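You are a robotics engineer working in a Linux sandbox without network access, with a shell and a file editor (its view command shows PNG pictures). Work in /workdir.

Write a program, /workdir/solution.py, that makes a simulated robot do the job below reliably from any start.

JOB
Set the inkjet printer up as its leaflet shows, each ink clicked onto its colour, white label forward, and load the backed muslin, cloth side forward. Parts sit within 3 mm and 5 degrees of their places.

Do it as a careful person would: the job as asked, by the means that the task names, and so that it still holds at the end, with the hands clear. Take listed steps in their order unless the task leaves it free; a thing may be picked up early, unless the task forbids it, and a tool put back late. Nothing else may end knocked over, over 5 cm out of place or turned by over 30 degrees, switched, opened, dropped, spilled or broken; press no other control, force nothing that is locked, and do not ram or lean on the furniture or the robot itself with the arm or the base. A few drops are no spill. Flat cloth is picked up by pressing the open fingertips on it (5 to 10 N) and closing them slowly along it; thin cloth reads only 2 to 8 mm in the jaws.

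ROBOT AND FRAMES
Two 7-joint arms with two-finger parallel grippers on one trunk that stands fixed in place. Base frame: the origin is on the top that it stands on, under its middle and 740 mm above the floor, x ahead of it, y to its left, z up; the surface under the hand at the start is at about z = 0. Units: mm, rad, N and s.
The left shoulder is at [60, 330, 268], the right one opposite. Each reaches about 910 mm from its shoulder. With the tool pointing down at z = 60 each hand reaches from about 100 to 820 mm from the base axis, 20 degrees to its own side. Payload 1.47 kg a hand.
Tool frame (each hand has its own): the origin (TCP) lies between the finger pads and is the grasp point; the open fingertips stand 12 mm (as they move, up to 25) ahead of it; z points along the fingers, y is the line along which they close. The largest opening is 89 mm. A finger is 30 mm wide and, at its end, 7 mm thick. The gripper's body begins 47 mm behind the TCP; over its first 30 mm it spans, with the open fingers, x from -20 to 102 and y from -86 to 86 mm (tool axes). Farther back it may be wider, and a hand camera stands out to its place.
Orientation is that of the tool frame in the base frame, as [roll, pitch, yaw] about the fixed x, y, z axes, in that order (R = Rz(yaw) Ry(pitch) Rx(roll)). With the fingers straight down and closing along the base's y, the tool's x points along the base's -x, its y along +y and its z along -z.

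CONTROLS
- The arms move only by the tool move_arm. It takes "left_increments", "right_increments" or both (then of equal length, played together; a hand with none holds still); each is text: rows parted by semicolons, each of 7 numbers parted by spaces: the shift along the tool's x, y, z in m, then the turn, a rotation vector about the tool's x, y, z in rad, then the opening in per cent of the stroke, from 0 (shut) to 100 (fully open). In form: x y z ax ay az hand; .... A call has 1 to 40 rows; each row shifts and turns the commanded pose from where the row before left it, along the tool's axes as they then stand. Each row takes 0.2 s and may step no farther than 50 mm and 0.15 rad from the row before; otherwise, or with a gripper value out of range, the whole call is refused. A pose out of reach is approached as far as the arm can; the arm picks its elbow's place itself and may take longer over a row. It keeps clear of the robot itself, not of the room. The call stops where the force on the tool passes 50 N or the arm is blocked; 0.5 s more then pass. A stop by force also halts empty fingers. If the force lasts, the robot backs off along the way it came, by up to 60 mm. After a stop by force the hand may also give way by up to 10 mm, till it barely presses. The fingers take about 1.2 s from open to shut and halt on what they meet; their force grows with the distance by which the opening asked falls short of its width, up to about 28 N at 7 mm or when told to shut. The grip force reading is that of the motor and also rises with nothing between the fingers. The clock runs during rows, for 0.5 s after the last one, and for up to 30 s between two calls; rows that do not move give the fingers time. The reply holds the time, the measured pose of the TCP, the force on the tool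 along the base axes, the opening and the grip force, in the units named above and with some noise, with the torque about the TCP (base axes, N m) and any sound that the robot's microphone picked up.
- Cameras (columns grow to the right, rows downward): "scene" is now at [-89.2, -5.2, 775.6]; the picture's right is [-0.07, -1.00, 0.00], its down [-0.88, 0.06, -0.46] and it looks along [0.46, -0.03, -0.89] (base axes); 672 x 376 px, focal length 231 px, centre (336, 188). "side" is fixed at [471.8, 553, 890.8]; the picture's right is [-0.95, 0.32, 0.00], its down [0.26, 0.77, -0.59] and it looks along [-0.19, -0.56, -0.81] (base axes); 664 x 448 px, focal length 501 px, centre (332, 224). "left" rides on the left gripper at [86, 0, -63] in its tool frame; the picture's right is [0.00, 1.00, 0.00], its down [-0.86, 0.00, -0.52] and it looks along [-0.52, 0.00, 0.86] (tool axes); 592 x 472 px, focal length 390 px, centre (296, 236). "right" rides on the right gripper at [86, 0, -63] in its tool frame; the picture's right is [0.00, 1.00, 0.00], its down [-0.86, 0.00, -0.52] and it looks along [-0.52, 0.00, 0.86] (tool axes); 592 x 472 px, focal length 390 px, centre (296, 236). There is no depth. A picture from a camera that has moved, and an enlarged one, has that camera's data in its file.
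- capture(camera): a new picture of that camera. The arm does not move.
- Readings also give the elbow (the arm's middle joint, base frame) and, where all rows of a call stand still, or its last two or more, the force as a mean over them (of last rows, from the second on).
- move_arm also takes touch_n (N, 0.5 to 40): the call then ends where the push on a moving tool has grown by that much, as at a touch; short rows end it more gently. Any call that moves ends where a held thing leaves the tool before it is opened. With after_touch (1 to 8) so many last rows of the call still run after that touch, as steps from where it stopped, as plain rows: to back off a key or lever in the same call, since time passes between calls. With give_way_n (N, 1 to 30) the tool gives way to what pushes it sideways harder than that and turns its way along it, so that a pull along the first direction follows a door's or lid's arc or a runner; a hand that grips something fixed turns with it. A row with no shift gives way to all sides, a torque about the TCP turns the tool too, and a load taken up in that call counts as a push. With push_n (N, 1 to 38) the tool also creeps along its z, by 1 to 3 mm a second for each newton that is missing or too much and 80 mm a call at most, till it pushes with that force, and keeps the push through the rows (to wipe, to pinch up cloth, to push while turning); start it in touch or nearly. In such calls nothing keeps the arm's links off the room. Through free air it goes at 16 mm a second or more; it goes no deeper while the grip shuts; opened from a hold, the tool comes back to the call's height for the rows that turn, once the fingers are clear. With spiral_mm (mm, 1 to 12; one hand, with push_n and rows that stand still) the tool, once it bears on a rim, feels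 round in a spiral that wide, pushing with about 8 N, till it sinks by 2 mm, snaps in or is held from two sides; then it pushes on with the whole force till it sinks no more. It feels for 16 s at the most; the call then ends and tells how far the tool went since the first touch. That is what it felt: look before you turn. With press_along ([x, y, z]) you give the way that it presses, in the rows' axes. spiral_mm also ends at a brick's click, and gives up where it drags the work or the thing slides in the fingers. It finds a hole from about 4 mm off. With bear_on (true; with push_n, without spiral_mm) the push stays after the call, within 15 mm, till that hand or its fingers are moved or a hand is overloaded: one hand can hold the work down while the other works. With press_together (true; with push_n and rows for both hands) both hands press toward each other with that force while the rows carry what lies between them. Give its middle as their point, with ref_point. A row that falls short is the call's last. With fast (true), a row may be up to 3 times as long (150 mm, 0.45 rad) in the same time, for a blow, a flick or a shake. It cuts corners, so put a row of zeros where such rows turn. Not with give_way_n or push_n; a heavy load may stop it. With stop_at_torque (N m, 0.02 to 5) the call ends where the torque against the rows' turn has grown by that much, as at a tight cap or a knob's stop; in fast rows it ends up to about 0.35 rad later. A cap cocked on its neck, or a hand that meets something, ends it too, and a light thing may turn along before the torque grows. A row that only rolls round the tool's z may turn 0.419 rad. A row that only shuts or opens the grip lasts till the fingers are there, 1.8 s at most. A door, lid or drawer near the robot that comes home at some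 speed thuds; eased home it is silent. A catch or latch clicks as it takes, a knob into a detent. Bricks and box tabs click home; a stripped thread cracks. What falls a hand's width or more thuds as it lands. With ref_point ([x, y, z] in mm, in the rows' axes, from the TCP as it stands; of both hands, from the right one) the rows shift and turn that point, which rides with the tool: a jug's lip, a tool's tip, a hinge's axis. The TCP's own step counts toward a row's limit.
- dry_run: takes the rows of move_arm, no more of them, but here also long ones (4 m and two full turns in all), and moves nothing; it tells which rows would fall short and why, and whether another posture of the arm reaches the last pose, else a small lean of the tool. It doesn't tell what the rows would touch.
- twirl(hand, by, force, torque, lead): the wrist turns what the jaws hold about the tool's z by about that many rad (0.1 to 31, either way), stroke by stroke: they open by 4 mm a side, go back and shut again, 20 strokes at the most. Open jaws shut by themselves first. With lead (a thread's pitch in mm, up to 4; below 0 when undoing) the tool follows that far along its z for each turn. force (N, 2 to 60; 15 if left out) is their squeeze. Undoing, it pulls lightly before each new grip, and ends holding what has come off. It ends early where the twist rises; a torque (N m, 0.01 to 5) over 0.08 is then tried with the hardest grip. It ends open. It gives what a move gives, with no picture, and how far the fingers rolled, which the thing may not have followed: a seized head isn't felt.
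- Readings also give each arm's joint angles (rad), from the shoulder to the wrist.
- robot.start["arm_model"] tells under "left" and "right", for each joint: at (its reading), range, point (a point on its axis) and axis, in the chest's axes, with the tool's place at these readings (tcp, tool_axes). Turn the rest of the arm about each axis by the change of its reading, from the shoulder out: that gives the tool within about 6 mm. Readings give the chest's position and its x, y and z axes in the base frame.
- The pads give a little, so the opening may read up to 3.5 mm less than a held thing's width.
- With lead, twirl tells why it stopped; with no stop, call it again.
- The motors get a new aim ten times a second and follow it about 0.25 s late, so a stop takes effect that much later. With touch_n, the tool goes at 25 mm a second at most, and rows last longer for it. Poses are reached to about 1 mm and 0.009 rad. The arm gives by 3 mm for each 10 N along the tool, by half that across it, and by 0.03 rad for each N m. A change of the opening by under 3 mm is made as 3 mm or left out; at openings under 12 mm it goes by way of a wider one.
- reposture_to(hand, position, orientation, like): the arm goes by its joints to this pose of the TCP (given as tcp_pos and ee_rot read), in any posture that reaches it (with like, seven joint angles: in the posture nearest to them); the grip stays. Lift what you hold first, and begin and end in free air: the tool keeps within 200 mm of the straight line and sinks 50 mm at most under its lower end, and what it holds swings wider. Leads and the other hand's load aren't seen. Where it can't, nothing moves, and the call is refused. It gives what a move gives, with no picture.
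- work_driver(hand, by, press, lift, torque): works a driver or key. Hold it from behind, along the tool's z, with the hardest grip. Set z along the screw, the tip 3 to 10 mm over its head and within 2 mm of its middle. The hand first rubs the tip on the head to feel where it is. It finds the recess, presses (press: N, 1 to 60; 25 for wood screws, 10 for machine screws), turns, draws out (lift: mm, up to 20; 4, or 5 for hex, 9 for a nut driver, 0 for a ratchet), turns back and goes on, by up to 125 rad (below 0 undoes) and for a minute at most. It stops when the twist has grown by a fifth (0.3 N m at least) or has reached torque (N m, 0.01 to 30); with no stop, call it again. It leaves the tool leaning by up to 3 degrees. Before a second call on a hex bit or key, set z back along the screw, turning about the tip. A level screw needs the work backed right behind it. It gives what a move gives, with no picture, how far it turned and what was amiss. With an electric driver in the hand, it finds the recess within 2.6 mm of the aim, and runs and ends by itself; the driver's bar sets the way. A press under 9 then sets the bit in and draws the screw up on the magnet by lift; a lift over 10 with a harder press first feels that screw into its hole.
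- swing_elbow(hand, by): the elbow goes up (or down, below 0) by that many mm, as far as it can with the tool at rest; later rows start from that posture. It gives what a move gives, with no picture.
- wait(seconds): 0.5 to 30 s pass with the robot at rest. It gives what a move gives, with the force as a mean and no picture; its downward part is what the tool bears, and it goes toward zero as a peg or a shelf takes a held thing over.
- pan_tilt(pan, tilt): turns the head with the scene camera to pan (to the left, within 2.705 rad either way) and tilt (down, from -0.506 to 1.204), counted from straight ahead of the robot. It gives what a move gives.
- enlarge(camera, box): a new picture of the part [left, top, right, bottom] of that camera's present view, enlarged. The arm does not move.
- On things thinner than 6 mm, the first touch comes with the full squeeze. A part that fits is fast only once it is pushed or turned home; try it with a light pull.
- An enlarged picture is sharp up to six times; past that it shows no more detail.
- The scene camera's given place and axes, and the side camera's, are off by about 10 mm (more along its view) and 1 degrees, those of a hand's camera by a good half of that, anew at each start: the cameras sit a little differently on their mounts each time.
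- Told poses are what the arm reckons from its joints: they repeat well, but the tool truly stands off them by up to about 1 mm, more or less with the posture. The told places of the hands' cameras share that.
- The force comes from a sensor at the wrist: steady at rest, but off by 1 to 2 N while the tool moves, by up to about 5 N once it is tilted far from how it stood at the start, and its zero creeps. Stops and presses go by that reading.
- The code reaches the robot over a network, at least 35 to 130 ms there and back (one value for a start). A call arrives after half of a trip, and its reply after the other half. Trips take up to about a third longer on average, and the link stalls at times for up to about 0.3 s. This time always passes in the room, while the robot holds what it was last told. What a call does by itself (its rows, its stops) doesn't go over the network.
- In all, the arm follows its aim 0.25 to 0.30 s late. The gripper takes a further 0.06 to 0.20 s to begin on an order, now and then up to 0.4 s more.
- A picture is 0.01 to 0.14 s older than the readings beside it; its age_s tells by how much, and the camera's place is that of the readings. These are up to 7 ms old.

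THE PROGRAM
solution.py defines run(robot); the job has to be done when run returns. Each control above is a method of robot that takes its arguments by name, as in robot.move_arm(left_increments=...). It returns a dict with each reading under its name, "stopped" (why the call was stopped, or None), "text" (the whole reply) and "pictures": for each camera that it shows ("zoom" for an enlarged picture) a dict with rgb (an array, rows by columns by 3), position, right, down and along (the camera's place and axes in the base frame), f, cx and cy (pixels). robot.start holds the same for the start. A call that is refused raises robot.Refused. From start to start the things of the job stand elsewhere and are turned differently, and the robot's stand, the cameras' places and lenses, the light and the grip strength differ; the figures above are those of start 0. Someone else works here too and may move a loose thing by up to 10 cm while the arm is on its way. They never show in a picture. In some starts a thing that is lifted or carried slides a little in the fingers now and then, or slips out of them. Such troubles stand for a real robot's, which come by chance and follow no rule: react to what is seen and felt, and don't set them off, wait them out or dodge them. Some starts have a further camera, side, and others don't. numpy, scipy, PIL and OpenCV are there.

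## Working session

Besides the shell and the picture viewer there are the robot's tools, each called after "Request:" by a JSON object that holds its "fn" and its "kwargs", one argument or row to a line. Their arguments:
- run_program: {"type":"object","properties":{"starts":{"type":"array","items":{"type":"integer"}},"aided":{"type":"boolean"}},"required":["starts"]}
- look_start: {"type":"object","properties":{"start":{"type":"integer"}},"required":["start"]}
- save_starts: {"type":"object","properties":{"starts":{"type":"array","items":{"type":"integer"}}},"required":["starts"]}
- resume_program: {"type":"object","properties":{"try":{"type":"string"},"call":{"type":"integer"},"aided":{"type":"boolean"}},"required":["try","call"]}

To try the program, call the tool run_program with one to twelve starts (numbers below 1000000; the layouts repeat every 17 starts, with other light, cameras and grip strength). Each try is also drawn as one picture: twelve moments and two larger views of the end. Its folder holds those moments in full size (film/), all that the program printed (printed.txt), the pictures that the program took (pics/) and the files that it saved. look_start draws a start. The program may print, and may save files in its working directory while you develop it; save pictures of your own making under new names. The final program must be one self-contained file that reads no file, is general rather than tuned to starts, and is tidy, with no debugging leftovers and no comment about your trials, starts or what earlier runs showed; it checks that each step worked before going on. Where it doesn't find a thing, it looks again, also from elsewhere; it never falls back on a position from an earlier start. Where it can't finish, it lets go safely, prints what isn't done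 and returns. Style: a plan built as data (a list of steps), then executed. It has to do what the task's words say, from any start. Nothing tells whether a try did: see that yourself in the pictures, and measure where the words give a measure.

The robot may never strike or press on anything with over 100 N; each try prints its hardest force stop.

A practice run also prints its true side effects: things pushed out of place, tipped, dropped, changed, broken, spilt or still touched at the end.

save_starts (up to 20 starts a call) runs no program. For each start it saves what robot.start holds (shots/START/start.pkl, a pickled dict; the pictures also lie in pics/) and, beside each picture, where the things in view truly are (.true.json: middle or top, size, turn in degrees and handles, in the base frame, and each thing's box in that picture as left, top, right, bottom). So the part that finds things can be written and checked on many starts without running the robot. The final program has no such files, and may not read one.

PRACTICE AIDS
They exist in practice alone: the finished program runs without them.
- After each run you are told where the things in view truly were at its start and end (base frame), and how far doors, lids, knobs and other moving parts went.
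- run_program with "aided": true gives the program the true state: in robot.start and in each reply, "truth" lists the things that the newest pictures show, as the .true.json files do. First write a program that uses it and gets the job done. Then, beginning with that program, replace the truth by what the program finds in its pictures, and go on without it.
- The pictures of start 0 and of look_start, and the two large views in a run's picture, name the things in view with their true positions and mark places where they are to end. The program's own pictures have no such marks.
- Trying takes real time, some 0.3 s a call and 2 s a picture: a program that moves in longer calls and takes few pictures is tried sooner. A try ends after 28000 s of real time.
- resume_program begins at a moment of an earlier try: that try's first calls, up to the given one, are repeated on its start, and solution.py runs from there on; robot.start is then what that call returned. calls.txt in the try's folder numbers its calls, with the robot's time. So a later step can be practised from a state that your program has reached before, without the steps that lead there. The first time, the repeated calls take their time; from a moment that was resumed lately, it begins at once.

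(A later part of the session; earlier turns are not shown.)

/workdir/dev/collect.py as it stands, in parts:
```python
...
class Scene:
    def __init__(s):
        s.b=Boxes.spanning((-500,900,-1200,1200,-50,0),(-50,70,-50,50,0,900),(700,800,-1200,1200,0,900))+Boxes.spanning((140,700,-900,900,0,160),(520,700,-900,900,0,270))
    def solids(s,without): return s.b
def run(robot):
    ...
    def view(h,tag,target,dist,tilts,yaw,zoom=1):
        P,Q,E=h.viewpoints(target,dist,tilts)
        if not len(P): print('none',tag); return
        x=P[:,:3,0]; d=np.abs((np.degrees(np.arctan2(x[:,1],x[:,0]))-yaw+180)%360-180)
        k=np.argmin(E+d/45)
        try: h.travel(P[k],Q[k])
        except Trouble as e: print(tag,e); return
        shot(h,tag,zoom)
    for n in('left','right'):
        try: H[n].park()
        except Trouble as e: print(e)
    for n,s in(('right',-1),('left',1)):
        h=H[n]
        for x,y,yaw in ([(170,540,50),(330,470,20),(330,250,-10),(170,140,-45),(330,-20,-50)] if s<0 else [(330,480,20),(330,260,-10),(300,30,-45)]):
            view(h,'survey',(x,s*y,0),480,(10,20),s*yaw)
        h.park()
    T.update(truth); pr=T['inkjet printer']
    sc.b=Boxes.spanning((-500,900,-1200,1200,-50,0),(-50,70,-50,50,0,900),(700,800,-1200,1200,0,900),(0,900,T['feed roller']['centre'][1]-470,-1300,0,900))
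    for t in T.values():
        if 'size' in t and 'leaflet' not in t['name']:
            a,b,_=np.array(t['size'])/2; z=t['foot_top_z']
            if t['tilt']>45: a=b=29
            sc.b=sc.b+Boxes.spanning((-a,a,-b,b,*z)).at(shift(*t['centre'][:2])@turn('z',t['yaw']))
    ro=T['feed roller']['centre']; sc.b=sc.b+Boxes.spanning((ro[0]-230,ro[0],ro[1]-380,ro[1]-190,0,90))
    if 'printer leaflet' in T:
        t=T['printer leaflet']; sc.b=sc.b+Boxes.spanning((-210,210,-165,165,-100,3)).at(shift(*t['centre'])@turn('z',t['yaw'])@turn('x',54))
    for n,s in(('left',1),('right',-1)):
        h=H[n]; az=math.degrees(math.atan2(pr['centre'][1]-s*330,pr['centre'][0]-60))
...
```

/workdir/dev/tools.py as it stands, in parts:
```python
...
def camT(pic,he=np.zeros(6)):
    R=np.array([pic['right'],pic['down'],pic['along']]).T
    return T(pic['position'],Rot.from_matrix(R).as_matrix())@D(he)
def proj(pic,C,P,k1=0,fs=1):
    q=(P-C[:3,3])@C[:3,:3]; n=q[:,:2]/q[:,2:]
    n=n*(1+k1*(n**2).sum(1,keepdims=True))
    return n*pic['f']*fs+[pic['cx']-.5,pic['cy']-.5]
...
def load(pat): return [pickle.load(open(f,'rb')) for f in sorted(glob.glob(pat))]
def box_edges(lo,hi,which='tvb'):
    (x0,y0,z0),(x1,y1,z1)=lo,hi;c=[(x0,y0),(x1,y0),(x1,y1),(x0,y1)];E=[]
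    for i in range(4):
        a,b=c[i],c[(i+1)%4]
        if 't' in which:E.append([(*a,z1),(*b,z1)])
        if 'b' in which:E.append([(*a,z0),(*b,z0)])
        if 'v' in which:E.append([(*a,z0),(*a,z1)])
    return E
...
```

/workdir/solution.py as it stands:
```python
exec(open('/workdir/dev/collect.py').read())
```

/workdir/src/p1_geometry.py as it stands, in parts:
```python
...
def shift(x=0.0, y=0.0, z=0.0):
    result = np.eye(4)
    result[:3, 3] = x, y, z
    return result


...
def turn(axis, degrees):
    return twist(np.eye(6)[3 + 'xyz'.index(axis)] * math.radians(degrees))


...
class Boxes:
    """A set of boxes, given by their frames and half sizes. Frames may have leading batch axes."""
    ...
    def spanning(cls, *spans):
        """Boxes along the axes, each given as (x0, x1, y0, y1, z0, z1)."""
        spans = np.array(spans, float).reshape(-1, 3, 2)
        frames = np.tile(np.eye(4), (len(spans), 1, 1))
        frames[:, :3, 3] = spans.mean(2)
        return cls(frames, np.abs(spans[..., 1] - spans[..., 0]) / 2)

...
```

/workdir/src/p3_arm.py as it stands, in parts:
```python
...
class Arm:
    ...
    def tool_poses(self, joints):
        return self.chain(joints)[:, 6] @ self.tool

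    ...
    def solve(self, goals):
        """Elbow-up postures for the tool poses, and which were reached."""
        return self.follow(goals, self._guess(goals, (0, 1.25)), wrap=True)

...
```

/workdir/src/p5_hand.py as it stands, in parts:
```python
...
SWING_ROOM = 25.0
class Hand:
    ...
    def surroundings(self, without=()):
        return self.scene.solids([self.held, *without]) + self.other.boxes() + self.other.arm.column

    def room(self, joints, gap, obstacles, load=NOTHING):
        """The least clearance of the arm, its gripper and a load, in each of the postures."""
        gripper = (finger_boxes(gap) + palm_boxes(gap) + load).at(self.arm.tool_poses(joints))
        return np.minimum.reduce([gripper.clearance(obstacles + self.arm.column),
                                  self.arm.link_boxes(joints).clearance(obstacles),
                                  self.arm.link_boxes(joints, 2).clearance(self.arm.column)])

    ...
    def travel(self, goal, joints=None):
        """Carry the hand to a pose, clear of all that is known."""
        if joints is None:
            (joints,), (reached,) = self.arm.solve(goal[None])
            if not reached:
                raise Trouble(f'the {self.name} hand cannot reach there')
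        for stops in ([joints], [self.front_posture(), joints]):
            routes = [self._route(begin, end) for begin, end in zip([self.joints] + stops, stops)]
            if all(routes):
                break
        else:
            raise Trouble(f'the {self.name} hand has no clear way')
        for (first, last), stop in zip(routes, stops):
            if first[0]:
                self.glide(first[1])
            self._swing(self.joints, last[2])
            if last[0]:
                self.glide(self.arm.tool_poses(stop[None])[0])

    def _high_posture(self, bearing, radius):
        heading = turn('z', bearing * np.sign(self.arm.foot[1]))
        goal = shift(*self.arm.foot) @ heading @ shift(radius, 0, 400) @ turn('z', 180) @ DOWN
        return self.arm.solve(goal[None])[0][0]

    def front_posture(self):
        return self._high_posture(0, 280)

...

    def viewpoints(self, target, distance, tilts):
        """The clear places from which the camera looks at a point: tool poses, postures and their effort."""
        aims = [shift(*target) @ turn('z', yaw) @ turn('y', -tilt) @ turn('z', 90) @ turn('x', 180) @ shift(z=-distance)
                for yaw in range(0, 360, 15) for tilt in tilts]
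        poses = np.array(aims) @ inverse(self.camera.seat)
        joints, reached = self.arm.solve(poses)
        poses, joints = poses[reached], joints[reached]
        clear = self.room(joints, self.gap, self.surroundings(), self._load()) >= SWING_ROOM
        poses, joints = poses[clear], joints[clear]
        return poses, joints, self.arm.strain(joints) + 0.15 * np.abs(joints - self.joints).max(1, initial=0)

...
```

View /workdir/view/m.png

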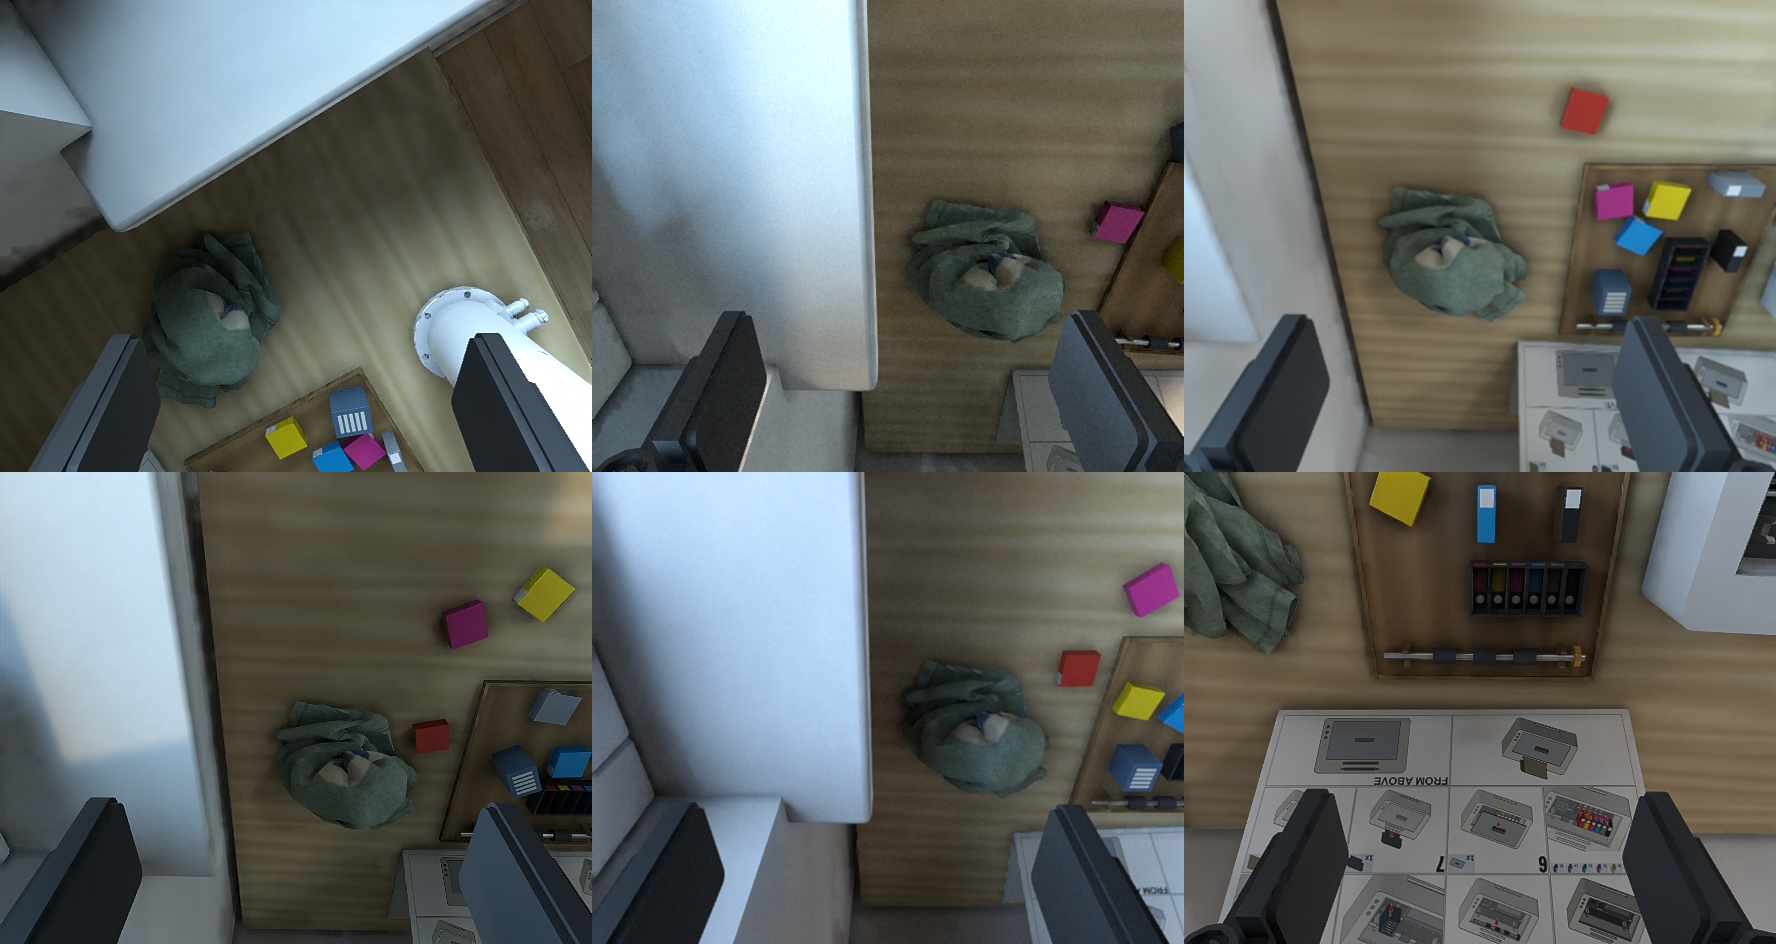

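```bash
cd /workdir; python3 - <<'E'
import pickle,numpy as np
np.set_printoptions(suppress=True,precision=0)
def ray(p,u,v,dy=0):
    d=np.array(p['along'])+np.array(p['right'])*(u-p['cx'])/p['f']+np.array(p['down'])*(v-p['cy'])/p['f']; return np.array(p['position'])+[0,dy,0],d/np.linalg.norm(d)
def tri(R):
    A=sum(np.eye(3)-np.outer(d,d) for o,d in R); return np.linalg.solve(A,sum((np.eye(3)-np.outer(d,d))@o for o,d in R))
S=lambda k:pickle.load(open(f'shots/{k}/start.pkl','rb'))['pictures']['right']
p22=pickle.load(open(f'runs/010_start22/data.pkl','rb'))['pics'][0]
print('sill corner (tray y=-330 frame, via 0)',tri([ray(p22,120,230,-100),ray(S(0),284,388)]))
def onz(r,z): return r[0]+r[1]*(z-r[0][2])/r[1][2]
print('table edge 22',onz(ray(p22,40,262),0),onz(ray(p22,432,48),0),onz(ray(p22,590,380),0))
print('table edge 6',onz(ray(S(6),100,50),0),onz(ray(S(6),188,425),0))
print('table edge 13',onz(ray(S(13),200,20),0),onz(ray(S(13),240,455),0))
print('table edge 15',onz(ray(S(15),266,430),0),'0',onz(ray(S(0),272,450),0))
E
```

```text
sill corner (tray y=-330 frame, via 0) [ 245. -733.  232.]
table edge 22 [ 466. -672.    0.] [ -70. -651.    0.] [ -66. -180.    0.]
table edge 6 [  25. -928.    0.] [ 656. -930.    0.]
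table edge 13 [  -2. -823.    0.] [ 745. -841.    0.]
table edge 15 [ 672. -787.    0.] 0 [ 713. -767.    0.]
```

```bash
cd /workdir; python3 - <<'E'
import pickle,numpy as np,cv2,sys
sys.path.insert(0,'dev'); from tools import *
D=pickle.load(open(f'runs/010_start22/data.pkl','rb')); P=D['pics']
def sees(p,X):
    u=proj(p,camT(p),np.array([X]))[0]; return 30<u[0]<560 and 30<u[1]<440
c=[p for p in P if sees(p,[-30,0,60.])]; print([(p['tag'],np.round(p['position'])) for p in c])
c+=[pickle.load(open(f'shots/{k}/start.pkl','rb'))['pictures']['side'] for k in(0,)]
ims=[cv2.resize(p['rgb'],(592,472))[...,::-1].copy() for p in c]
for p,im in zip(c,ims):
    sc=np.array([592,472])/np.array(p['rgb'].shape[1::-1])
    for a,b in box_edges((-45,-45,0),(45,45,60))+box_edges((-130,-28,60),(28,28,140)):
        u=proj(p,camT(p),np.array([a,b],float))*sc; cv2.line(im,tuple(u[0].astype(int)),tuple(u[1].astype(int)),(0,255,0),1)
cv2.imwrite('view/m.png',np.hstack(ims[:2]+ims[-1:]))
E
```

```text
[('survey', array([286., -22., 451.])), ('survey', array([417., -89., 451.]))]
```

View /workdir/view/m.png

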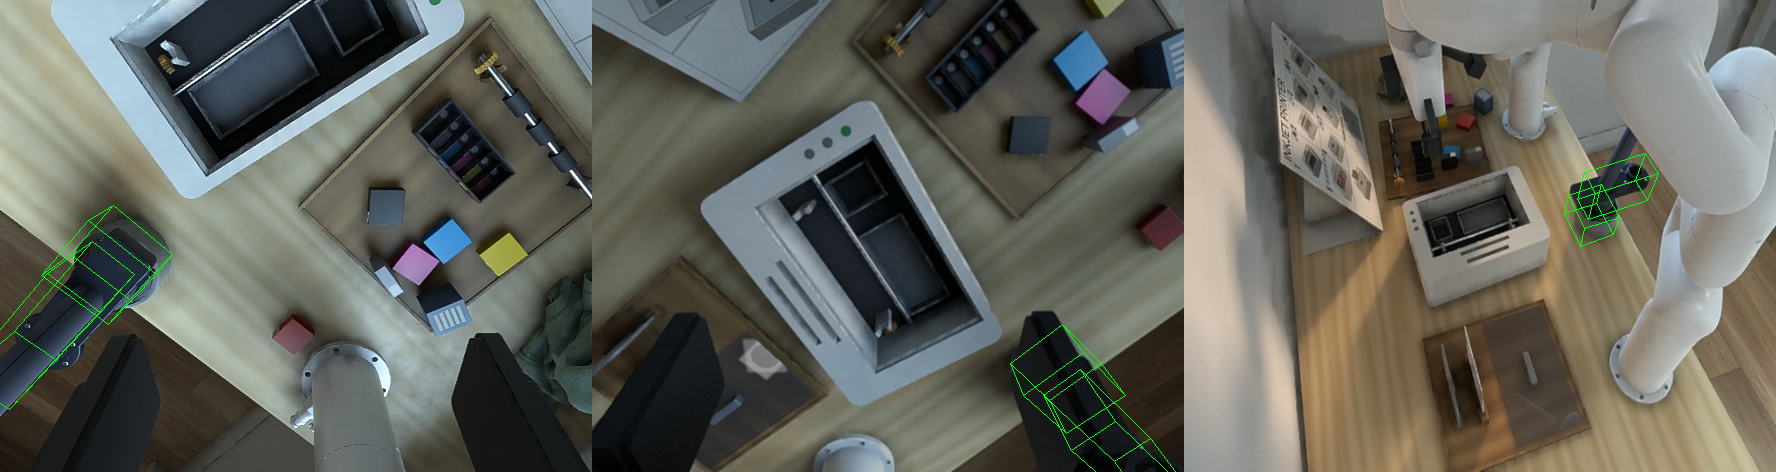

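```bash
cd /workdir; python3 - <<'E'
p='src/p5_hand.py'; s=open(p).read()
old=s[s.index("    def _high_posture"):s.index("    def viewpoints")]
new='''    def _high_posture(self, bearing):
        heading = turn('z', bearing * np.sign(self.arm.foot[1]))
        goal = shift(*self.arm.foot) @ heading @ shift(230, 0, 400) @ turn('z', 180) @ DOWN
        return self.arm.solve(goal[None])[0][0]

    def park(self, bearings=(45, 30, 15, 0)):
        """Get out of the way: high up, and turned as far outward as the room allows."""
        postures = np.array([self._high_posture(bearing) for bearing in bearings])
        clear = self.room(postures, FULL_GAP, self.surroundings()) >= SWING_ROOM
        joints = postures[clear.argmax() if clear.any() else -1]
        if np.abs(joints - self.joints).max() > 0.2:
            self.travel(self.arm.tool_poses(joints[None])[0], joints)

'''
s=s.replace(old,new).replace("self.front_posture()","self._high_posture(0)")
open(p,'w').write(s)
p='dev/collect.py'; s=open(p).read()
s=s.replace("(-50,70,-50,50,0,900)","(-48,48,-48,48,0,75),(-150,35,-35,35,0,145),(-160,-50,-45,45,0,900)")
s=s.replace("T['feed roller']['centre'][1]-470","T['feed roller']['centre'][1]-395")
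old=s[s.index("    for n in('left','right'):\n        try"):s.index("    T.update(truth); pr=")]
new='''    for n in('left','right'):
        try: H[n].park((30,) if n=='left' else (0,))
        except Trouble as e: print(e)
    b0=sc.b; sc.b=b0+Boxes.spanning((-500,900,-480,-1300,0,900))
    h=H['left']
    for x,y,yaw in [(330,480,20),(330,260,-10),(300,30,-45)]: view(h,'survey',(x,y,0),480,(10,20),yaw)
    h.park(); h=H['right']
    for x,y,yaw in [(330,-350,0),(330,-170,30),(330,30,50),(170,-130,60)]: view(h,'survey',(x,y,0),480,(10,20),yaw)
    tx,ty=T['feed roller']['centre'][:2]; tx-=105; sc.b=b0+Boxes.spanning((-500,900,ty-395,-1300,0,900))
    for x,y,yaw in [(tx-60,ty-130,0),(tx-170,ty-170,-45)]: view(h,'survey',(x,y,0),450,(10,20),yaw)
    h.park()
'''
open(p,'w').write(s.replace(old,new))
E
```

```text
(no output)
```

Request:
{"fn": "run_program", "kwargs": {
  "starts": [17,18,19,20,21,23,24,25],
  "aided": true
}}

```text
start 17: the program ran to its end; ended at 137 s after 94 calls; force stops 0; side effects: none; picture: runs/011_start17/film.png
truly, at the start (base frame, mm): inkjet printer middle [305.0, -24.0, 48.0], turned 2.0 degrees; feed roller middle [436.0, -333.0, 22.0], turned -95.0 degrees; waste ink pad middle [154.0, -418.0, 22.0], turned -153.0 degrees; print head middle [371.0, -287.0, 17.0], turned -95.0 degrees; printer cover middle [282.0, 264.0, 16.0], turned -91.0 degrees; sheet support middle [445.0, 261.0, 59.0], turned -91.0 degrees; backed muslin sheet middle [397.0, 262.0, 80.0], turned -91.0 degrees; black ink cartridge middle [306.0, -252.0, 26.0], turned -95.0 degrees; grey ink cartridge middle [239.0, -246.0, 26.0], turned -95.0 degrees; blue ink cartridge middle [291.0, -282.0, 13.0], turned 62.0 degrees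; pink ink cartridge middle [254.0, -473.0, 7.0], turned -66.0 degrees; yellow ink cartridge middle [294.0, -391.0, 26.0], turned -95.0 degrees; red ink cartridge middle [222.0, -373.0, 13.0], turned 95.0 degrees; green t-shirt middle [326.0, -612.0, 32.0], its own corners (two of the hem, then the upper outer ends) [[331.0, -691.0, 1.0], [322.0, -619.0, 1.0], [424.0, -562.0, 1.0], [249.0, -667.0, 1.0]], the middle of its top edge [348.0, -528.0, 5.0], 20% lying open; printer cover board middle [340.0, 263.0, 17.0], turned -91.0 degrees; printer leaflet middle [605.0, -342.0, 133.0], turned -90.0 degrees
truly, at the end (base frame, mm): inkjet printer middle [305.0, -24.0, 48.0], turned 2.0 degrees; feed roller middle [436.0, -333.0, 22.0], turned -95.0 degrees; waste ink pad middle [154.0, -418.0, 22.0], turned -153.0 degrees; print head middle [371.0, -287.0, 17.0], turned -95.0 degrees; printer cover middle [282.0, 264.0, 16.0], turned -91.0 degrees; sheet support middle [445.0, 261.0, 59.0], turned -91.0 degrees; backed muslin sheet middle [397.0, 262.0, 80.0], turned -91.0 degrees; black ink cartridge middle [306.0, -252.0, 26.0], turned -95.0 degrees; grey ink cartridge middle [239.0, -246.0, 26.0], turned -95.0 degrees; blue ink cartridge middle [291.0, -282.0, 13.0], turned 62.0 degrees; pink ink cartridge middle [254.0, -473.0, 7.0], turned -66.0 degrees; yellow ink cartridge middle [294.0, -391.0, 26.0], turned -95.0 degrees; red ink cartridge middle [222.0, -373.0, 13.0], turned 95.0 degrees; green t-shirt middle [326.0, -612.0, 32.0], its own corners (two of the hem, then the upper outer ends) [[331.0, -691.0, 1.0], [322.0, -619.0, 1.0], [424.0, -562.0, 1.0], [249.0, -667.0, 1.0]], the middle of its top edge [348.0, -528.0, 5.0], 20% lying open; ink tank board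 middle [332.0, -324.0, 15.0], turned -95.0 degrees
none survey
none survey

start 18: the program ran to its end; ended at 130 s after 92 calls; force stops 0; side effects: none; picture: runs/011_start18/film.png
truly, at the start (base frame, mm): inkjet printer middle [280.0, 166.0, 48.0], turned -90.0 degrees; feed roller middle [444.0, -126.0, 22.0], turned -89.0 degrees; waste ink pad middle [247.0, -130.0, 28.0], turned -8.0 degrees; print head middle [374.0, -88.0, 17.0], turned -89.0 degrees; printer cover middle [277.0, 470.0, 16.0], turned -90.0 degrees; sheet support middle [440.0, 470.0, 59.0], turned -90.0 degrees; backed muslin sheet middle [392.0, 470.0, 80.0], turned -90.0 degrees; black ink cartridge middle [306.0, -59.0, 26.0], turned -89.0 degrees; grey ink cartridge middle [170.0, -52.0, 7.0], turned -56.0 degrees; blue ink cartridge middle [308.0, -129.0, 26.0], turned -89.0 degrees; pink ink cartridge middle [121.0, -213.0, 7.0], turned 129.0 degrees; yellow ink cartridge middle [351.0, -209.0, 13.0], turned 19.0 degrees; red ink cartridge middle [239.0, -198.0, 13.0], turned 87.0 degrees; ink tank board middle [340.0, -129.0, 15.0], turned -89.0 degrees; printer leaflet middle [615.0, -152.0, 133.0], turned -90.0 degrees; printer cover board middle [335.0, 470.0, 17.0], turned -90.0 degrees
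truly, at the end (base frame, mm): inkjet printer middle [280.0, 166.0, 48.0], turned -90.0 degrees; feed roller middle [444.0, -126.0, 22.0], turned -89.0 degrees; waste ink pad middle [247.0, -130.0, 28.0], turned -8.0 degrees; print head middle [374.0, -88.0, 17.0], turned -89.0 degrees; printer cover middle [277.0, 470.0, 16.0], turned -90.0 degrees; sheet support middle [440.0, 470.0, 59.0], turned -90.0 degrees; backed muslin sheet middle [392.0, 470.0, 80.0], turned -90.0 degrees; black ink cartridge middle [306.0, -59.0, 26.0], turned -89.0 degrees; grey ink cartridge middle [170.0, -52.0, 7.0], turned -56.0 degrees; blue ink cartridge middle [308.0, -129.0, 26.0], turned -89.0 degrees; pink ink cartridge middle [121.0, -213.0, 7.0], turned 129.0 degrees; yellow ink cartridge middle [351.0, -209.0, 13.0], turned 19.0 degrees; red ink cartridge middle [239.0, -198.0, 13.0], turned 87.0 degrees; green t-shirt middle [326.0, -412.0, 32.0], its own corners (two of the hem, then the upper outer ends) [[331.0, -491.0, 1.0], [322.0, -419.0, 1.0], [424.0, -362.0, 1.0], [249.0, -467.0, 1.0]], the middle of its top edge [348.0, -328.0, 5.0], 20% lying open; printer cover board middle [335.0, 470.0, 17.0], turned -90.0 degrees
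none survey
none survey

start 19: the program ran to its end; ended at 130 s after 91 calls; force stops 0; side effects: none; picture: runs/011_start19/film.png
truly, at the start (base frame, mm): inkjet printer middle [321.0, -27.0, 48.0], turned -85.0 degrees; feed roller middle [440.0, -330.0, 22.0], turned -90.0 degrees; waste ink pad middle [370.0, -400.0, 28.0], turned -90.0 degrees; print head middle [370.0, -290.0, 17.0], turned -90.0 degrees; printer cover middle [282.0, 272.0, 16.0], turned -91.0 degrees; sheet support middle [445.0, 269.0, 59.0], turned -91.0 degrees; backed muslin sheet middle [397.0, 270.0, 80.0], turned -91.0 degrees; black ink cartridge middle [303.0, -260.0, 26.0], turned -90.0 degrees; grey ink cartridge middle [151.0, -414.0, 7.0], turned 4.0 degrees; blue ink cartridge middle [303.0, -330.0, 26.0], turned -90.0 degrees; pink ink cartridge middle [293.0, -474.0, 20.0], turned 95.0 degrees; yellow ink cartridge middle [257.0, -371.0, 13.0], turned -21.0 degrees; red ink cartridge middle [232.0, -258.0, 13.0], turned 82.0 degrees; printer leaflet middle [607.0, -331.0, 133.0], turned -92.0 degrees; ink tank board middle [335.0, -330.0, 15.0], turned -90.0 degrees; green t-shirt middle [326.0, -612.0, 32.0], its own corners (two of the hem, then the upper outer ends) [[331.0, -691.0, 1.0], [322.0, -619.0, 1.0], [424.0, -562.0, 1.0], [249.0, -667.0, 1.0]], the middle of its top edge [348.0, -528.0, 5.0], 20% lying open
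truly, at the end (base frame, mm): inkjet printer middle [321.0, -27.0, 48.0], turned -85.0 degrees; feed roller middle [440.0, -330.0, 22.0], turned -90.0 degrees; waste ink pad middle [370.0, -400.0, 28.0], turned -90.0 degrees; print head middle [370.0, -290.0, 17.0], turned -90.0 degrees; printer cover middle [282.0, 272.0, 16.0], turned -91.0 degrees; sheet support middle [445.0, 269.0, 59.0], turned -91.0 degrees; backed muslin sheet middle [397.0, 270.0, 80.0], turned -91.0 degrees; black ink cartridge middle [303.0, -260.0, 26.0], turned -90.0 degrees; grey ink cartridge middle [151.0, -414.0, 7.0], turned 4.0 degrees; blue ink cartridge middle [303.0, -330.0, 26.0], turned -90.0 degrees; pink ink cartridge middle [293.0, -474.0, 20.0], turned 95.0 degrees; yellow ink cartridge middle [257.0, -371.0, 13.0], turned -21.0 degrees; red ink cartridge middle [232.0, -258.0, 13.0], turned 82.0 degrees; green t-shirt middle [326.0, -612.0, 32.0], its own corners (two of the hem, then the upper outer ends) [[331.0, -691.0, 1.0], [322.0, -619.0, 1.0], [424.0, -562.0, 1.0], [249.0, -667.0, 1.0]], the middle of its top edge [348.0, -528.0, 5.0], 20% lying open; ink tank board middle [335.0, -330.0, 15.0], turned -90.0 degrees
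none survey
none survey

start 20: the program ran to its end; ended at 133 s after 96 calls; force stops 0; side effects: none; picture: runs/011_start20/film.png
truly, at the start (base frame, mm): inkjet printer middle [298.0, 161.0, 48.0], turned -91.0 degrees; feed roller middle [440.0, -130.0, 22.0], turned -90.0 degrees; waste ink pad middle [370.0, -200.0, 28.0], turned -90.0 degrees; print head middle [370.0, -90.0, 17.0], turned -90.0 degrees; printer cover middle [277.0, 470.0, 16.0], turned -90.0 degrees; sheet support middle [440.0, 470.0, 59.0], turned -90.0 degrees; backed muslin sheet middle [392.0, 470.0, 80.0], turned -90.0 degrees; black ink cartridge middle [303.0, -60.0, 26.0], turned -90.0 degrees; grey ink cartridge middle [102.0, -52.0, 7.0], turned 92.0 degrees; blue ink cartridge middle [307.0, -177.0, 13.0], turned -9.0 degrees; pink ink cartridge middle [254.0, -140.0, 13.0], turned 9.0 degrees; yellow ink cartridge middle [171.0, -232.0, 7.0], turned -129.0 degrees; red ink cartridge middle [234.0, -70.0, 13.0], turned 96.0 degrees; printer leaflet middle [599.0, -85.0, 133.0], turned -87.0 degrees; ink tank board middle [335.0, -130.0, 15.0], turned -90.0 degrees; printer cover board middle [335.0, 470.0, 17.0], turned -90.0 degrees
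truly, at the end (base frame, mm): inkjet printer middle [298.0, 161.0, 48.0], turned -91.0 degrees; feed roller middle [440.0, -130.0, 22.0], turned -90.0 degrees; waste ink pad middle [370.0, -200.0, 28.0], turned -90.0 degrees; print head middle [370.0, -90.0, 17.0], turned -90.0 degrees; printer cover middle [277.0, 470.0, 16.0], turned -90.0 degrees; sheet support middle [440.0, 470.0, 59.0], turned -90.0 degrees; backed muslin sheet middle [392.0, 470.0, 80.0], turned -90.0 degrees; black ink cartridge middle [303.0, -60.0, 26.0], turned -90.0 degrees; grey ink cartridge middle [102.0, -52.0, 7.0], turned 92.0 degrees; blue ink cartridge middle [307.0, -177.0, 13.0], turned -9.0 degrees; pink ink cartridge middle [254.0, -140.0, 13.0], turned 9.0 degrees; yellow ink cartridge middle [171.0, -232.0, 7.0], turned -129.0 degrees; red ink cartridge middle [234.0, -70.0, 13.0], turned 96.0 degrees; green t-shirt middle [326.0, -412.0, 32.0], its own corners (two of the hem, then the upper outer ends) [[331.0, -491.0, 1.0], [322.0, -419.0, 1.0], [424.0, -362.0, 1.0], [249.0, -467.0, 1.0]], the middle of its top edge [348.0, -328.0, 5.0], 20% lying open; printer cover board middle [335.0, 470.0, 17.0], turned -90.0 degrees
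none survey
none survey

start 21: the program ran to its end; ended at 140 s after 95 calls; force stops 0; side effects: none; picture: runs/011_start21/film.png
truly, at the start (base frame, mm): inkjet printer middle [338.0, -40.0, 48.0], turned -88.0 degrees; feed roller middle [440.0, -330.0, 22.0], turned -90.0 degrees; waste ink pad middle [369.0, -421.0, 28.0], turned -139.0 degrees; print head middle [370.0, -290.0, 17.0], turned -90.0 degrees; printer cover middle [278.0, 268.0, 16.0], turned -89.0 degrees; sheet support middle [441.0, 270.0, 59.0], turned -89.0 degrees; backed muslin sheet middle [394.0, 269.0, 80.0], turned -89.0 degrees; black ink cartridge middle [313.0, -250.0, 13.0], turned -157.0 degrees; grey ink cartridge middle [233.0, -288.0, 13.0], turned -72.0 degrees; blue ink cartridge middle [303.0, -330.0, 26.0], turned -90.0 degrees; pink ink cartridge middle [109.0, -503.0, 7.0], turned -44.0 degrees; yellow ink cartridge middle [280.0, -429.0, 13.0], turned 103.0 degrees; red ink cartridge middle [232.0, -395.0, 13.0], turned 21.0 degrees; printer leaflet middle [590.0, -351.0, 133.0], turned -89.0 degrees; ink tank board middle [335.0, -330.0, 15.0], turned -90.0 degrees; green t-shirt middle [326.0, -612.0, 32.0], its own corners (two of the hem, then the upper outer ends) [[331.0, -691.0, 1.0], [322.0, -619.0, 1.0], [424.0, -562.0, 1.0], [249.0, -667.0, 1.0]], the middle of its top edge [348.0, -528.0, 5.0], 20% lying open
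truly, at the end (base frame, mm): inkjet printer middle [338.0, -40.0, 48.0], turned -88.0 degrees; feed roller middle [440.0, -330.0, 22.0], turned -90.0 degrees; waste ink pad middle [369.0, -421.0, 28.0], turned -139.0 degrees; print head middle [370.0, -290.0, 17.0], turned -90.0 degrees; printer cover middle [278.0, 268.0, 16.0], turned -89.0 degrees; sheet support middle [441.0, 270.0, 59.0], turned -89.0 degrees; backed muslin sheet middle [394.0, 269.0, 80.0], turned -89.0 degrees; black ink cartridge middle [313.0, -250.0, 13.0], turned -157.0 degrees; grey ink cartridge middle [233.0, -288.0, 13.0], turned -72.0 degrees; blue ink cartridge middle [303.0, -330.0, 26.0], turned -90.0 degrees; pink ink cartridge middle [109.0, -503.0, 7.0], turned -44.0 degrees; yellow ink cartridge middle [280.0, -429.0, 13.0], turned 103.0 degrees; red ink cartridge middle [232.0, -395.0, 13.0], turned 21.0 degrees; green t-shirt middle [326.0, -612.0, 32.0], its own corners (two of the hem, then the upper outer ends) [[331.0, -691.0, 1.0], [322.0, -619.0, 1.0], [424.0, -562.0, 1.0], [249.0, -667.0, 1.0]], the middle of its top edge [348.0, -528.0, 5.0], 20% lying open; ink tank board middle [335.0, -330.0, 15.0], turned -90.0 degrees
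none survey
none survey

start 23: the program ran to its end; ended at 136 s after 94 calls; force stops 0; side effects: none; picture: runs/011_start23/film.png
truly, at the start (base frame, mm): inkjet printer middle [257.0, -179.0, 48.0], turned -85.0 degrees; feed roller middle [390.0, -480.0, 22.0], turned -90.0 degrees; waste ink pad middle [320.0, -550.0, 28.0], turned -90.0 degrees; print head middle [300.0, -459.0, 17.0], turned -180.0 degrees; printer cover middle [227.0, 120.0, 16.0], turned -90.0 degrees; sheet support middle [390.0, 120.0, 59.0], turned -90.0 degrees; backed muslin sheet middle [342.0, 120.0, 80.0], turned -90.0 degrees; black ink cartridge middle [253.0, -410.0, 26.0], turned -90.0 degrees; grey ink cartridge middle [160.0, -433.0, 26.0], turned -2.0 degrees; blue ink cartridge middle [238.0, -525.0, 13.0], turned -28.0 degrees; pink ink cartridge middle [189.0, -565.0, 13.0], turned 0.0 degrees; yellow ink cartridge middle [188.0, -501.0, 13.0], turned 66.0 degrees; red ink cartridge middle [83.0, -616.0, 7.0], turned -102.0 degrees; green t-shirt middle [276.0, -762.0, 32.0], its own corners (two of the hem, then the upper outer ends) [[280.0, -841.0, 1.0], [272.0, -769.0, 1.0], [374.0, -713.0, 1.0], [199.0, -817.0, 1.0]], the middle of its top edge [298.0, -678.0, 5.0], 20% lying open; printer cover board middle [285.0, 120.0, 17.0], turned -90.0 degrees; ink tank board middle [285.0, -480.0, 15.0], turned -90.0 degrees
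truly, at the end (base frame, mm): inkjet printer middle [257.0, -179.0, 48.0], turned -85.0 degrees; feed roller middle [390.0, -480.0, 22.0], turned -90.0 degrees; waste ink pad middle [320.0, -550.0, 28.0], turned -90.0 degrees; print head middle [300.0, -459.0, 17.0], turned -180.0 degrees; printer cover middle [227.0, 120.0, 16.0], turned -90.0 degrees; sheet support middle [390.0, 120.0, 59.0], turned -90.0 degrees; backed muslin sheet middle [342.0, 120.0, 80.0], turned -90.0 degrees; black ink cartridge middle [253.0, -410.0, 26.0], turned -90.0 degrees; grey ink cartridge middle [160.0, -433.0, 26.0], turned -2.0 degrees; blue ink cartridge middle [238.0, -525.0, 13.0], turned -28.0 degrees; pink ink cartridge middle [189.0, -565.0, 13.0], turned 0.0 degrees; yellow ink cartridge middle [188.0, -501.0, 13.0], turned 66.0 degrees; red ink cartridge middle [83.0, -616.0, 7.0], turned -102.0 degrees; ink tank board middle [285.0, -480.0, 15.0], turned -90.0 degrees; printer leaflet middle [547.0, -462.0, 133.0], turned -93.0 degrees
none survey
none survey

start 24: the program ran to its end; ended at 122 s after 88 calls; force stops 0; side effects: none; picture: runs/011_start24/film.png
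truly, at the start (base frame, mm): inkjet printer middle [311.0, 148.0, 48.0], turned -174.0 degrees; feed roller middle [460.0, -130.0, 22.0], turned -90.0 degrees; waste ink pad middle [202.0, -295.0, 22.0], turned -94.0 degrees; print head middle [390.0, -90.0, 17.0], turned -90.0 degrees; printer cover middle [285.0, 453.0, 16.0], turned -82.0 degrees; sheet support middle [446.0, 475.0, 59.0], turned -82.0 degrees; backed muslin sheet middle [399.0, 469.0, 80.0], turned -82.0 degrees; black ink cartridge middle [338.0, -67.0, 13.0], turned -9.0 degrees; grey ink cartridge middle [77.0, -183.0, 7.0], turned -35.0 degrees; blue ink cartridge middle [323.0, -130.0, 26.0], turned -90.0 degrees; pink ink cartridge middle [293.0, -170.0, 13.0], turned 30.0 degrees; yellow ink cartridge middle [365.0, -222.0, 13.0], turned 0.0 degrees; red ink cartridge middle [88.0, -54.0, 7.0], turned 130.0 degrees; ink tank board middle [355.0, -130.0, 15.0], turned -90.0 degrees; printer leaflet middle [609.0, -150.0, 133.0], turned -91.0 degrees; printer cover board middle [342.0, 461.0, 17.0], turned -82.0 degrees
truly, at the end (base frame, mm): inkjet printer middle [311.0, 148.0, 48.0], turned -174.0 degrees; feed roller middle [460.0, -130.0, 22.0], turned -90.0 degrees; waste ink pad middle [202.0, -295.0, 22.0], turned -94.0 degrees; print head middle [390.0, -90.0, 17.0], turned -90.0 degrees; printer cover middle [285.0, 453.0, 16.0], turned -82.0 degrees; sheet support middle [446.0, 475.0, 59.0], turned -82.0 degrees; backed muslin sheet middle [399.0, 469.0, 80.0], turned -82.0 degrees; black ink cartridge middle [338.0, -67.0, 13.0], turned -9.0 degrees; grey ink cartridge middle [77.0, -183.0, 7.0], turned -35.0 degrees; blue ink cartridge middle [323.0, -130.0, 26.0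], turned -90.0 degrees; pink ink cartridge middle [293.0, -170.0, 13.0], turned 30.0 degrees; yellow ink cartridge middle [365.0, -222.0, 13.0], turned 0.0 degrees; red ink cartridge middle [88.0, -54.0, 7.0], turned 130.0 degrees; green t-shirt middle [326.0, -412.0, 32.0], its own corners (two of the hem, then the upper outer ends) [[330.0, -491.0, 1.0], [322.0, -419.0, 1.0], [424.0, -363.0, 1.0], [249.0, -467.0, 1.0]], the middle of its top edge [348.0, -328.0, 5.0], 20% lying open; printer cover board middle [342.0, 461.0, 17.0], turned -82.0 degrees
none survey
none survey
none grey ink cartridge
none grey ink cartridge

start 25: the program ran to its end; ended at 130 s after 91 calls; force stops 0; side effects: none; picture: runs/011_start25/film.png
truly, at the start (base frame, mm): inkjet printer middle [269.0, 112.0, 48.0], turned -89.0 degrees; feed roller middle [390.0, -180.0, 22.0], turned -90.0 degrees; waste ink pad middle [298.0, -263.0, 28.0], turned -169.0 degrees; print head middle [320.0, -140.0, 17.0], turned -90.0 degrees; printer cover middle [227.0, 420.0, 16.0], turned -90.0 degrees; sheet support middle [390.0, 420.0, 59.0], turned -90.0 degrees; backed muslin sheet middle [342.0, 420.0, 80.0], turned -90.0 degrees; black ink cartridge middle [253.0, -110.0, 26.0], turned -90.0 degrees; grey ink cartridge middle [237.0, -267.0, 13.0], turned 76.0 degrees; blue ink cartridge middle [253.0, -180.0, 26.0], turned -90.0 degrees; pink ink cartridge middle [179.0, -270.0, 13.0], turned -140.0 degrees; yellow ink cartridge middle [18.0, -213.0, 7.0], turned 34.0 degrees; red ink cartridge middle [178.0, -113.0, 13.0], turned 134.0 degrees; printer leaflet middle [548.0, -186.0, 133.0], turned -87.0 degrees; ink tank board middle [285.0, -180.0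, 15.0], turned -90.0 degrees; printer cover board middle [285.0, 420.0, 17.0], turned -90.0 degrees
truly, at the end (base frame, mm): inkjet printer middle [269.0, 112.0, 48.0], turned -89.0 degrees; feed roller middle [390.0, -180.0, 22.0], turned -90.0 degrees; waste ink pad middle [298.0, -263.0, 28.0], turned -169.0 degrees; print head middle [320.0, -140.0, 17.0], turned -90.0 degrees; printer cover middle [227.0, 420.0, 16.0], turned -90.0 degrees; sheet support middle [390.0, 420.0, 59.0], turned -90.0 degrees; backed muslin sheet middle [342.0, 420.0, 80.0], turned -90.0 degrees; black ink cartridge middle [253.0, -110.0, 26.0], turned -90.0 degrees; grey ink cartridge middle [237.0, -267.0, 13.0], turned 76.0 degrees; blue ink cartridge middle [253.0, -180.0, 26.0], turned -90.0 degrees; pink ink cartridge middle [179.0, -270.0, 13.0], turned -140.0 degrees; yellow ink cartridge middle [18.0, -213.0, 7.0], turned 34.0 degrees; red ink cartridge middle [178.0, -113.0, 13.0], turned 134.0 degrees; green t-shirt middle [276.0, -462.0, 32.0], its own corners (two of the hem, then the upper outer ends) [[280.0, -541.0, 1.0], [272.0, -469.0, 1.0], [374.0, -413.0, 1.0], [199.0, -517.0, 1.0]], the middle of its top edge [298.0, -378.0, 5.0], 20% lying open; printer cover board middle [285.0, 420.0, 17.0], turned -90.0 degrees
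none survey
none survey
none yellow ink cartridge
none yellow ink cartridge
```

```bash
cd /workdir; python3 - <<'E'
import pickle,numpy as np
for k in(17,18,23):
    D=pickle.load(open(f'runs/011_start{k}/data.pkl','rb'))
    print(k,[(p['hand'][0],np.round(p['position']).tolist()) for p in D['pics'] if p['tag']=='survey'])
E
grep -n "sc.b" dev/collect.py | cut -c1-200
```

```text
17 [('l', [491.0, 524.0, 451.0]), ('l', [490.0, 218.0, 451.0]), ('l', [418.0, -83.0, 451.0]), ('r', [494.0, -348.0, 451.0]), ('r', [446.0, 146.0, 451.0]), ('r', [425.0, -461.0, 423.0]), ('r', [106.0, -558.0, 442.0])]
18 [('l', [486.0, 523.0, 450.0]), ('l', [408.0, 239.0, 472.0]), ('l', [359.0, -27.0, 472.0]), ('r', [493.0, -351.0, 451.0]), ('r', [446.0, 144.0, 450.0]), ('r', [432.0, -258.0, 422.0]), ('r', [277.0, -406.0, 422.0])]
23 [('l', [490.0, 524.0, 451.0]), ('l', [490.0, 219.0, 451.0]), ('l', [417.0, -85.0, 452.0]), ('r', [494.0, -349.0, 451.0]), ('r', [446.0, 147.0, 451.0]), ('r', [380.0, -608.0, 423.0]), ('r', [224.0, -757.0, 423.0])]
35:    b0=sc.b; sc.b=b0+Boxes.spanning((-500,900,-480,-1300,0,900))
40:    tx,ty=T['feed roller']['centre'][:2]; tx-=105; sc.b=b0+Boxes.spanning((-500,900,ty-395,-1300,0,900))
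44:    sc.b=Boxes.spanning((-500,900,-1200,1200,-50,0),(-48,48,-48,48,0,75),(-150,35,-35,35,0,145),(-160,-50,-45,45,0,900),(700,800,-1200,1200,0,900),(0,900,T['feed roller']['centre'][1]-395,-1300,0,9
49:            sc.b=sc.b+Boxes.spanning((-a,a,-b,b,*z)).at(shift(*t['centre'][:2])@turn('z',t['yaw']))
50:    ro=T['feed roller']['centre']; sc.b=sc.b+Boxes.spanning((ro[0]-230,ro[0],ro[1]-380,ro[1]-190,0,90))
52:        t=T['printer leaflet']; sc.b=sc.b+Boxes.spanning((-210,210,-165,165,-100,3)).at(shift(*t['centre'])@turn('z',t['yaw'])@turn('x',54))
```

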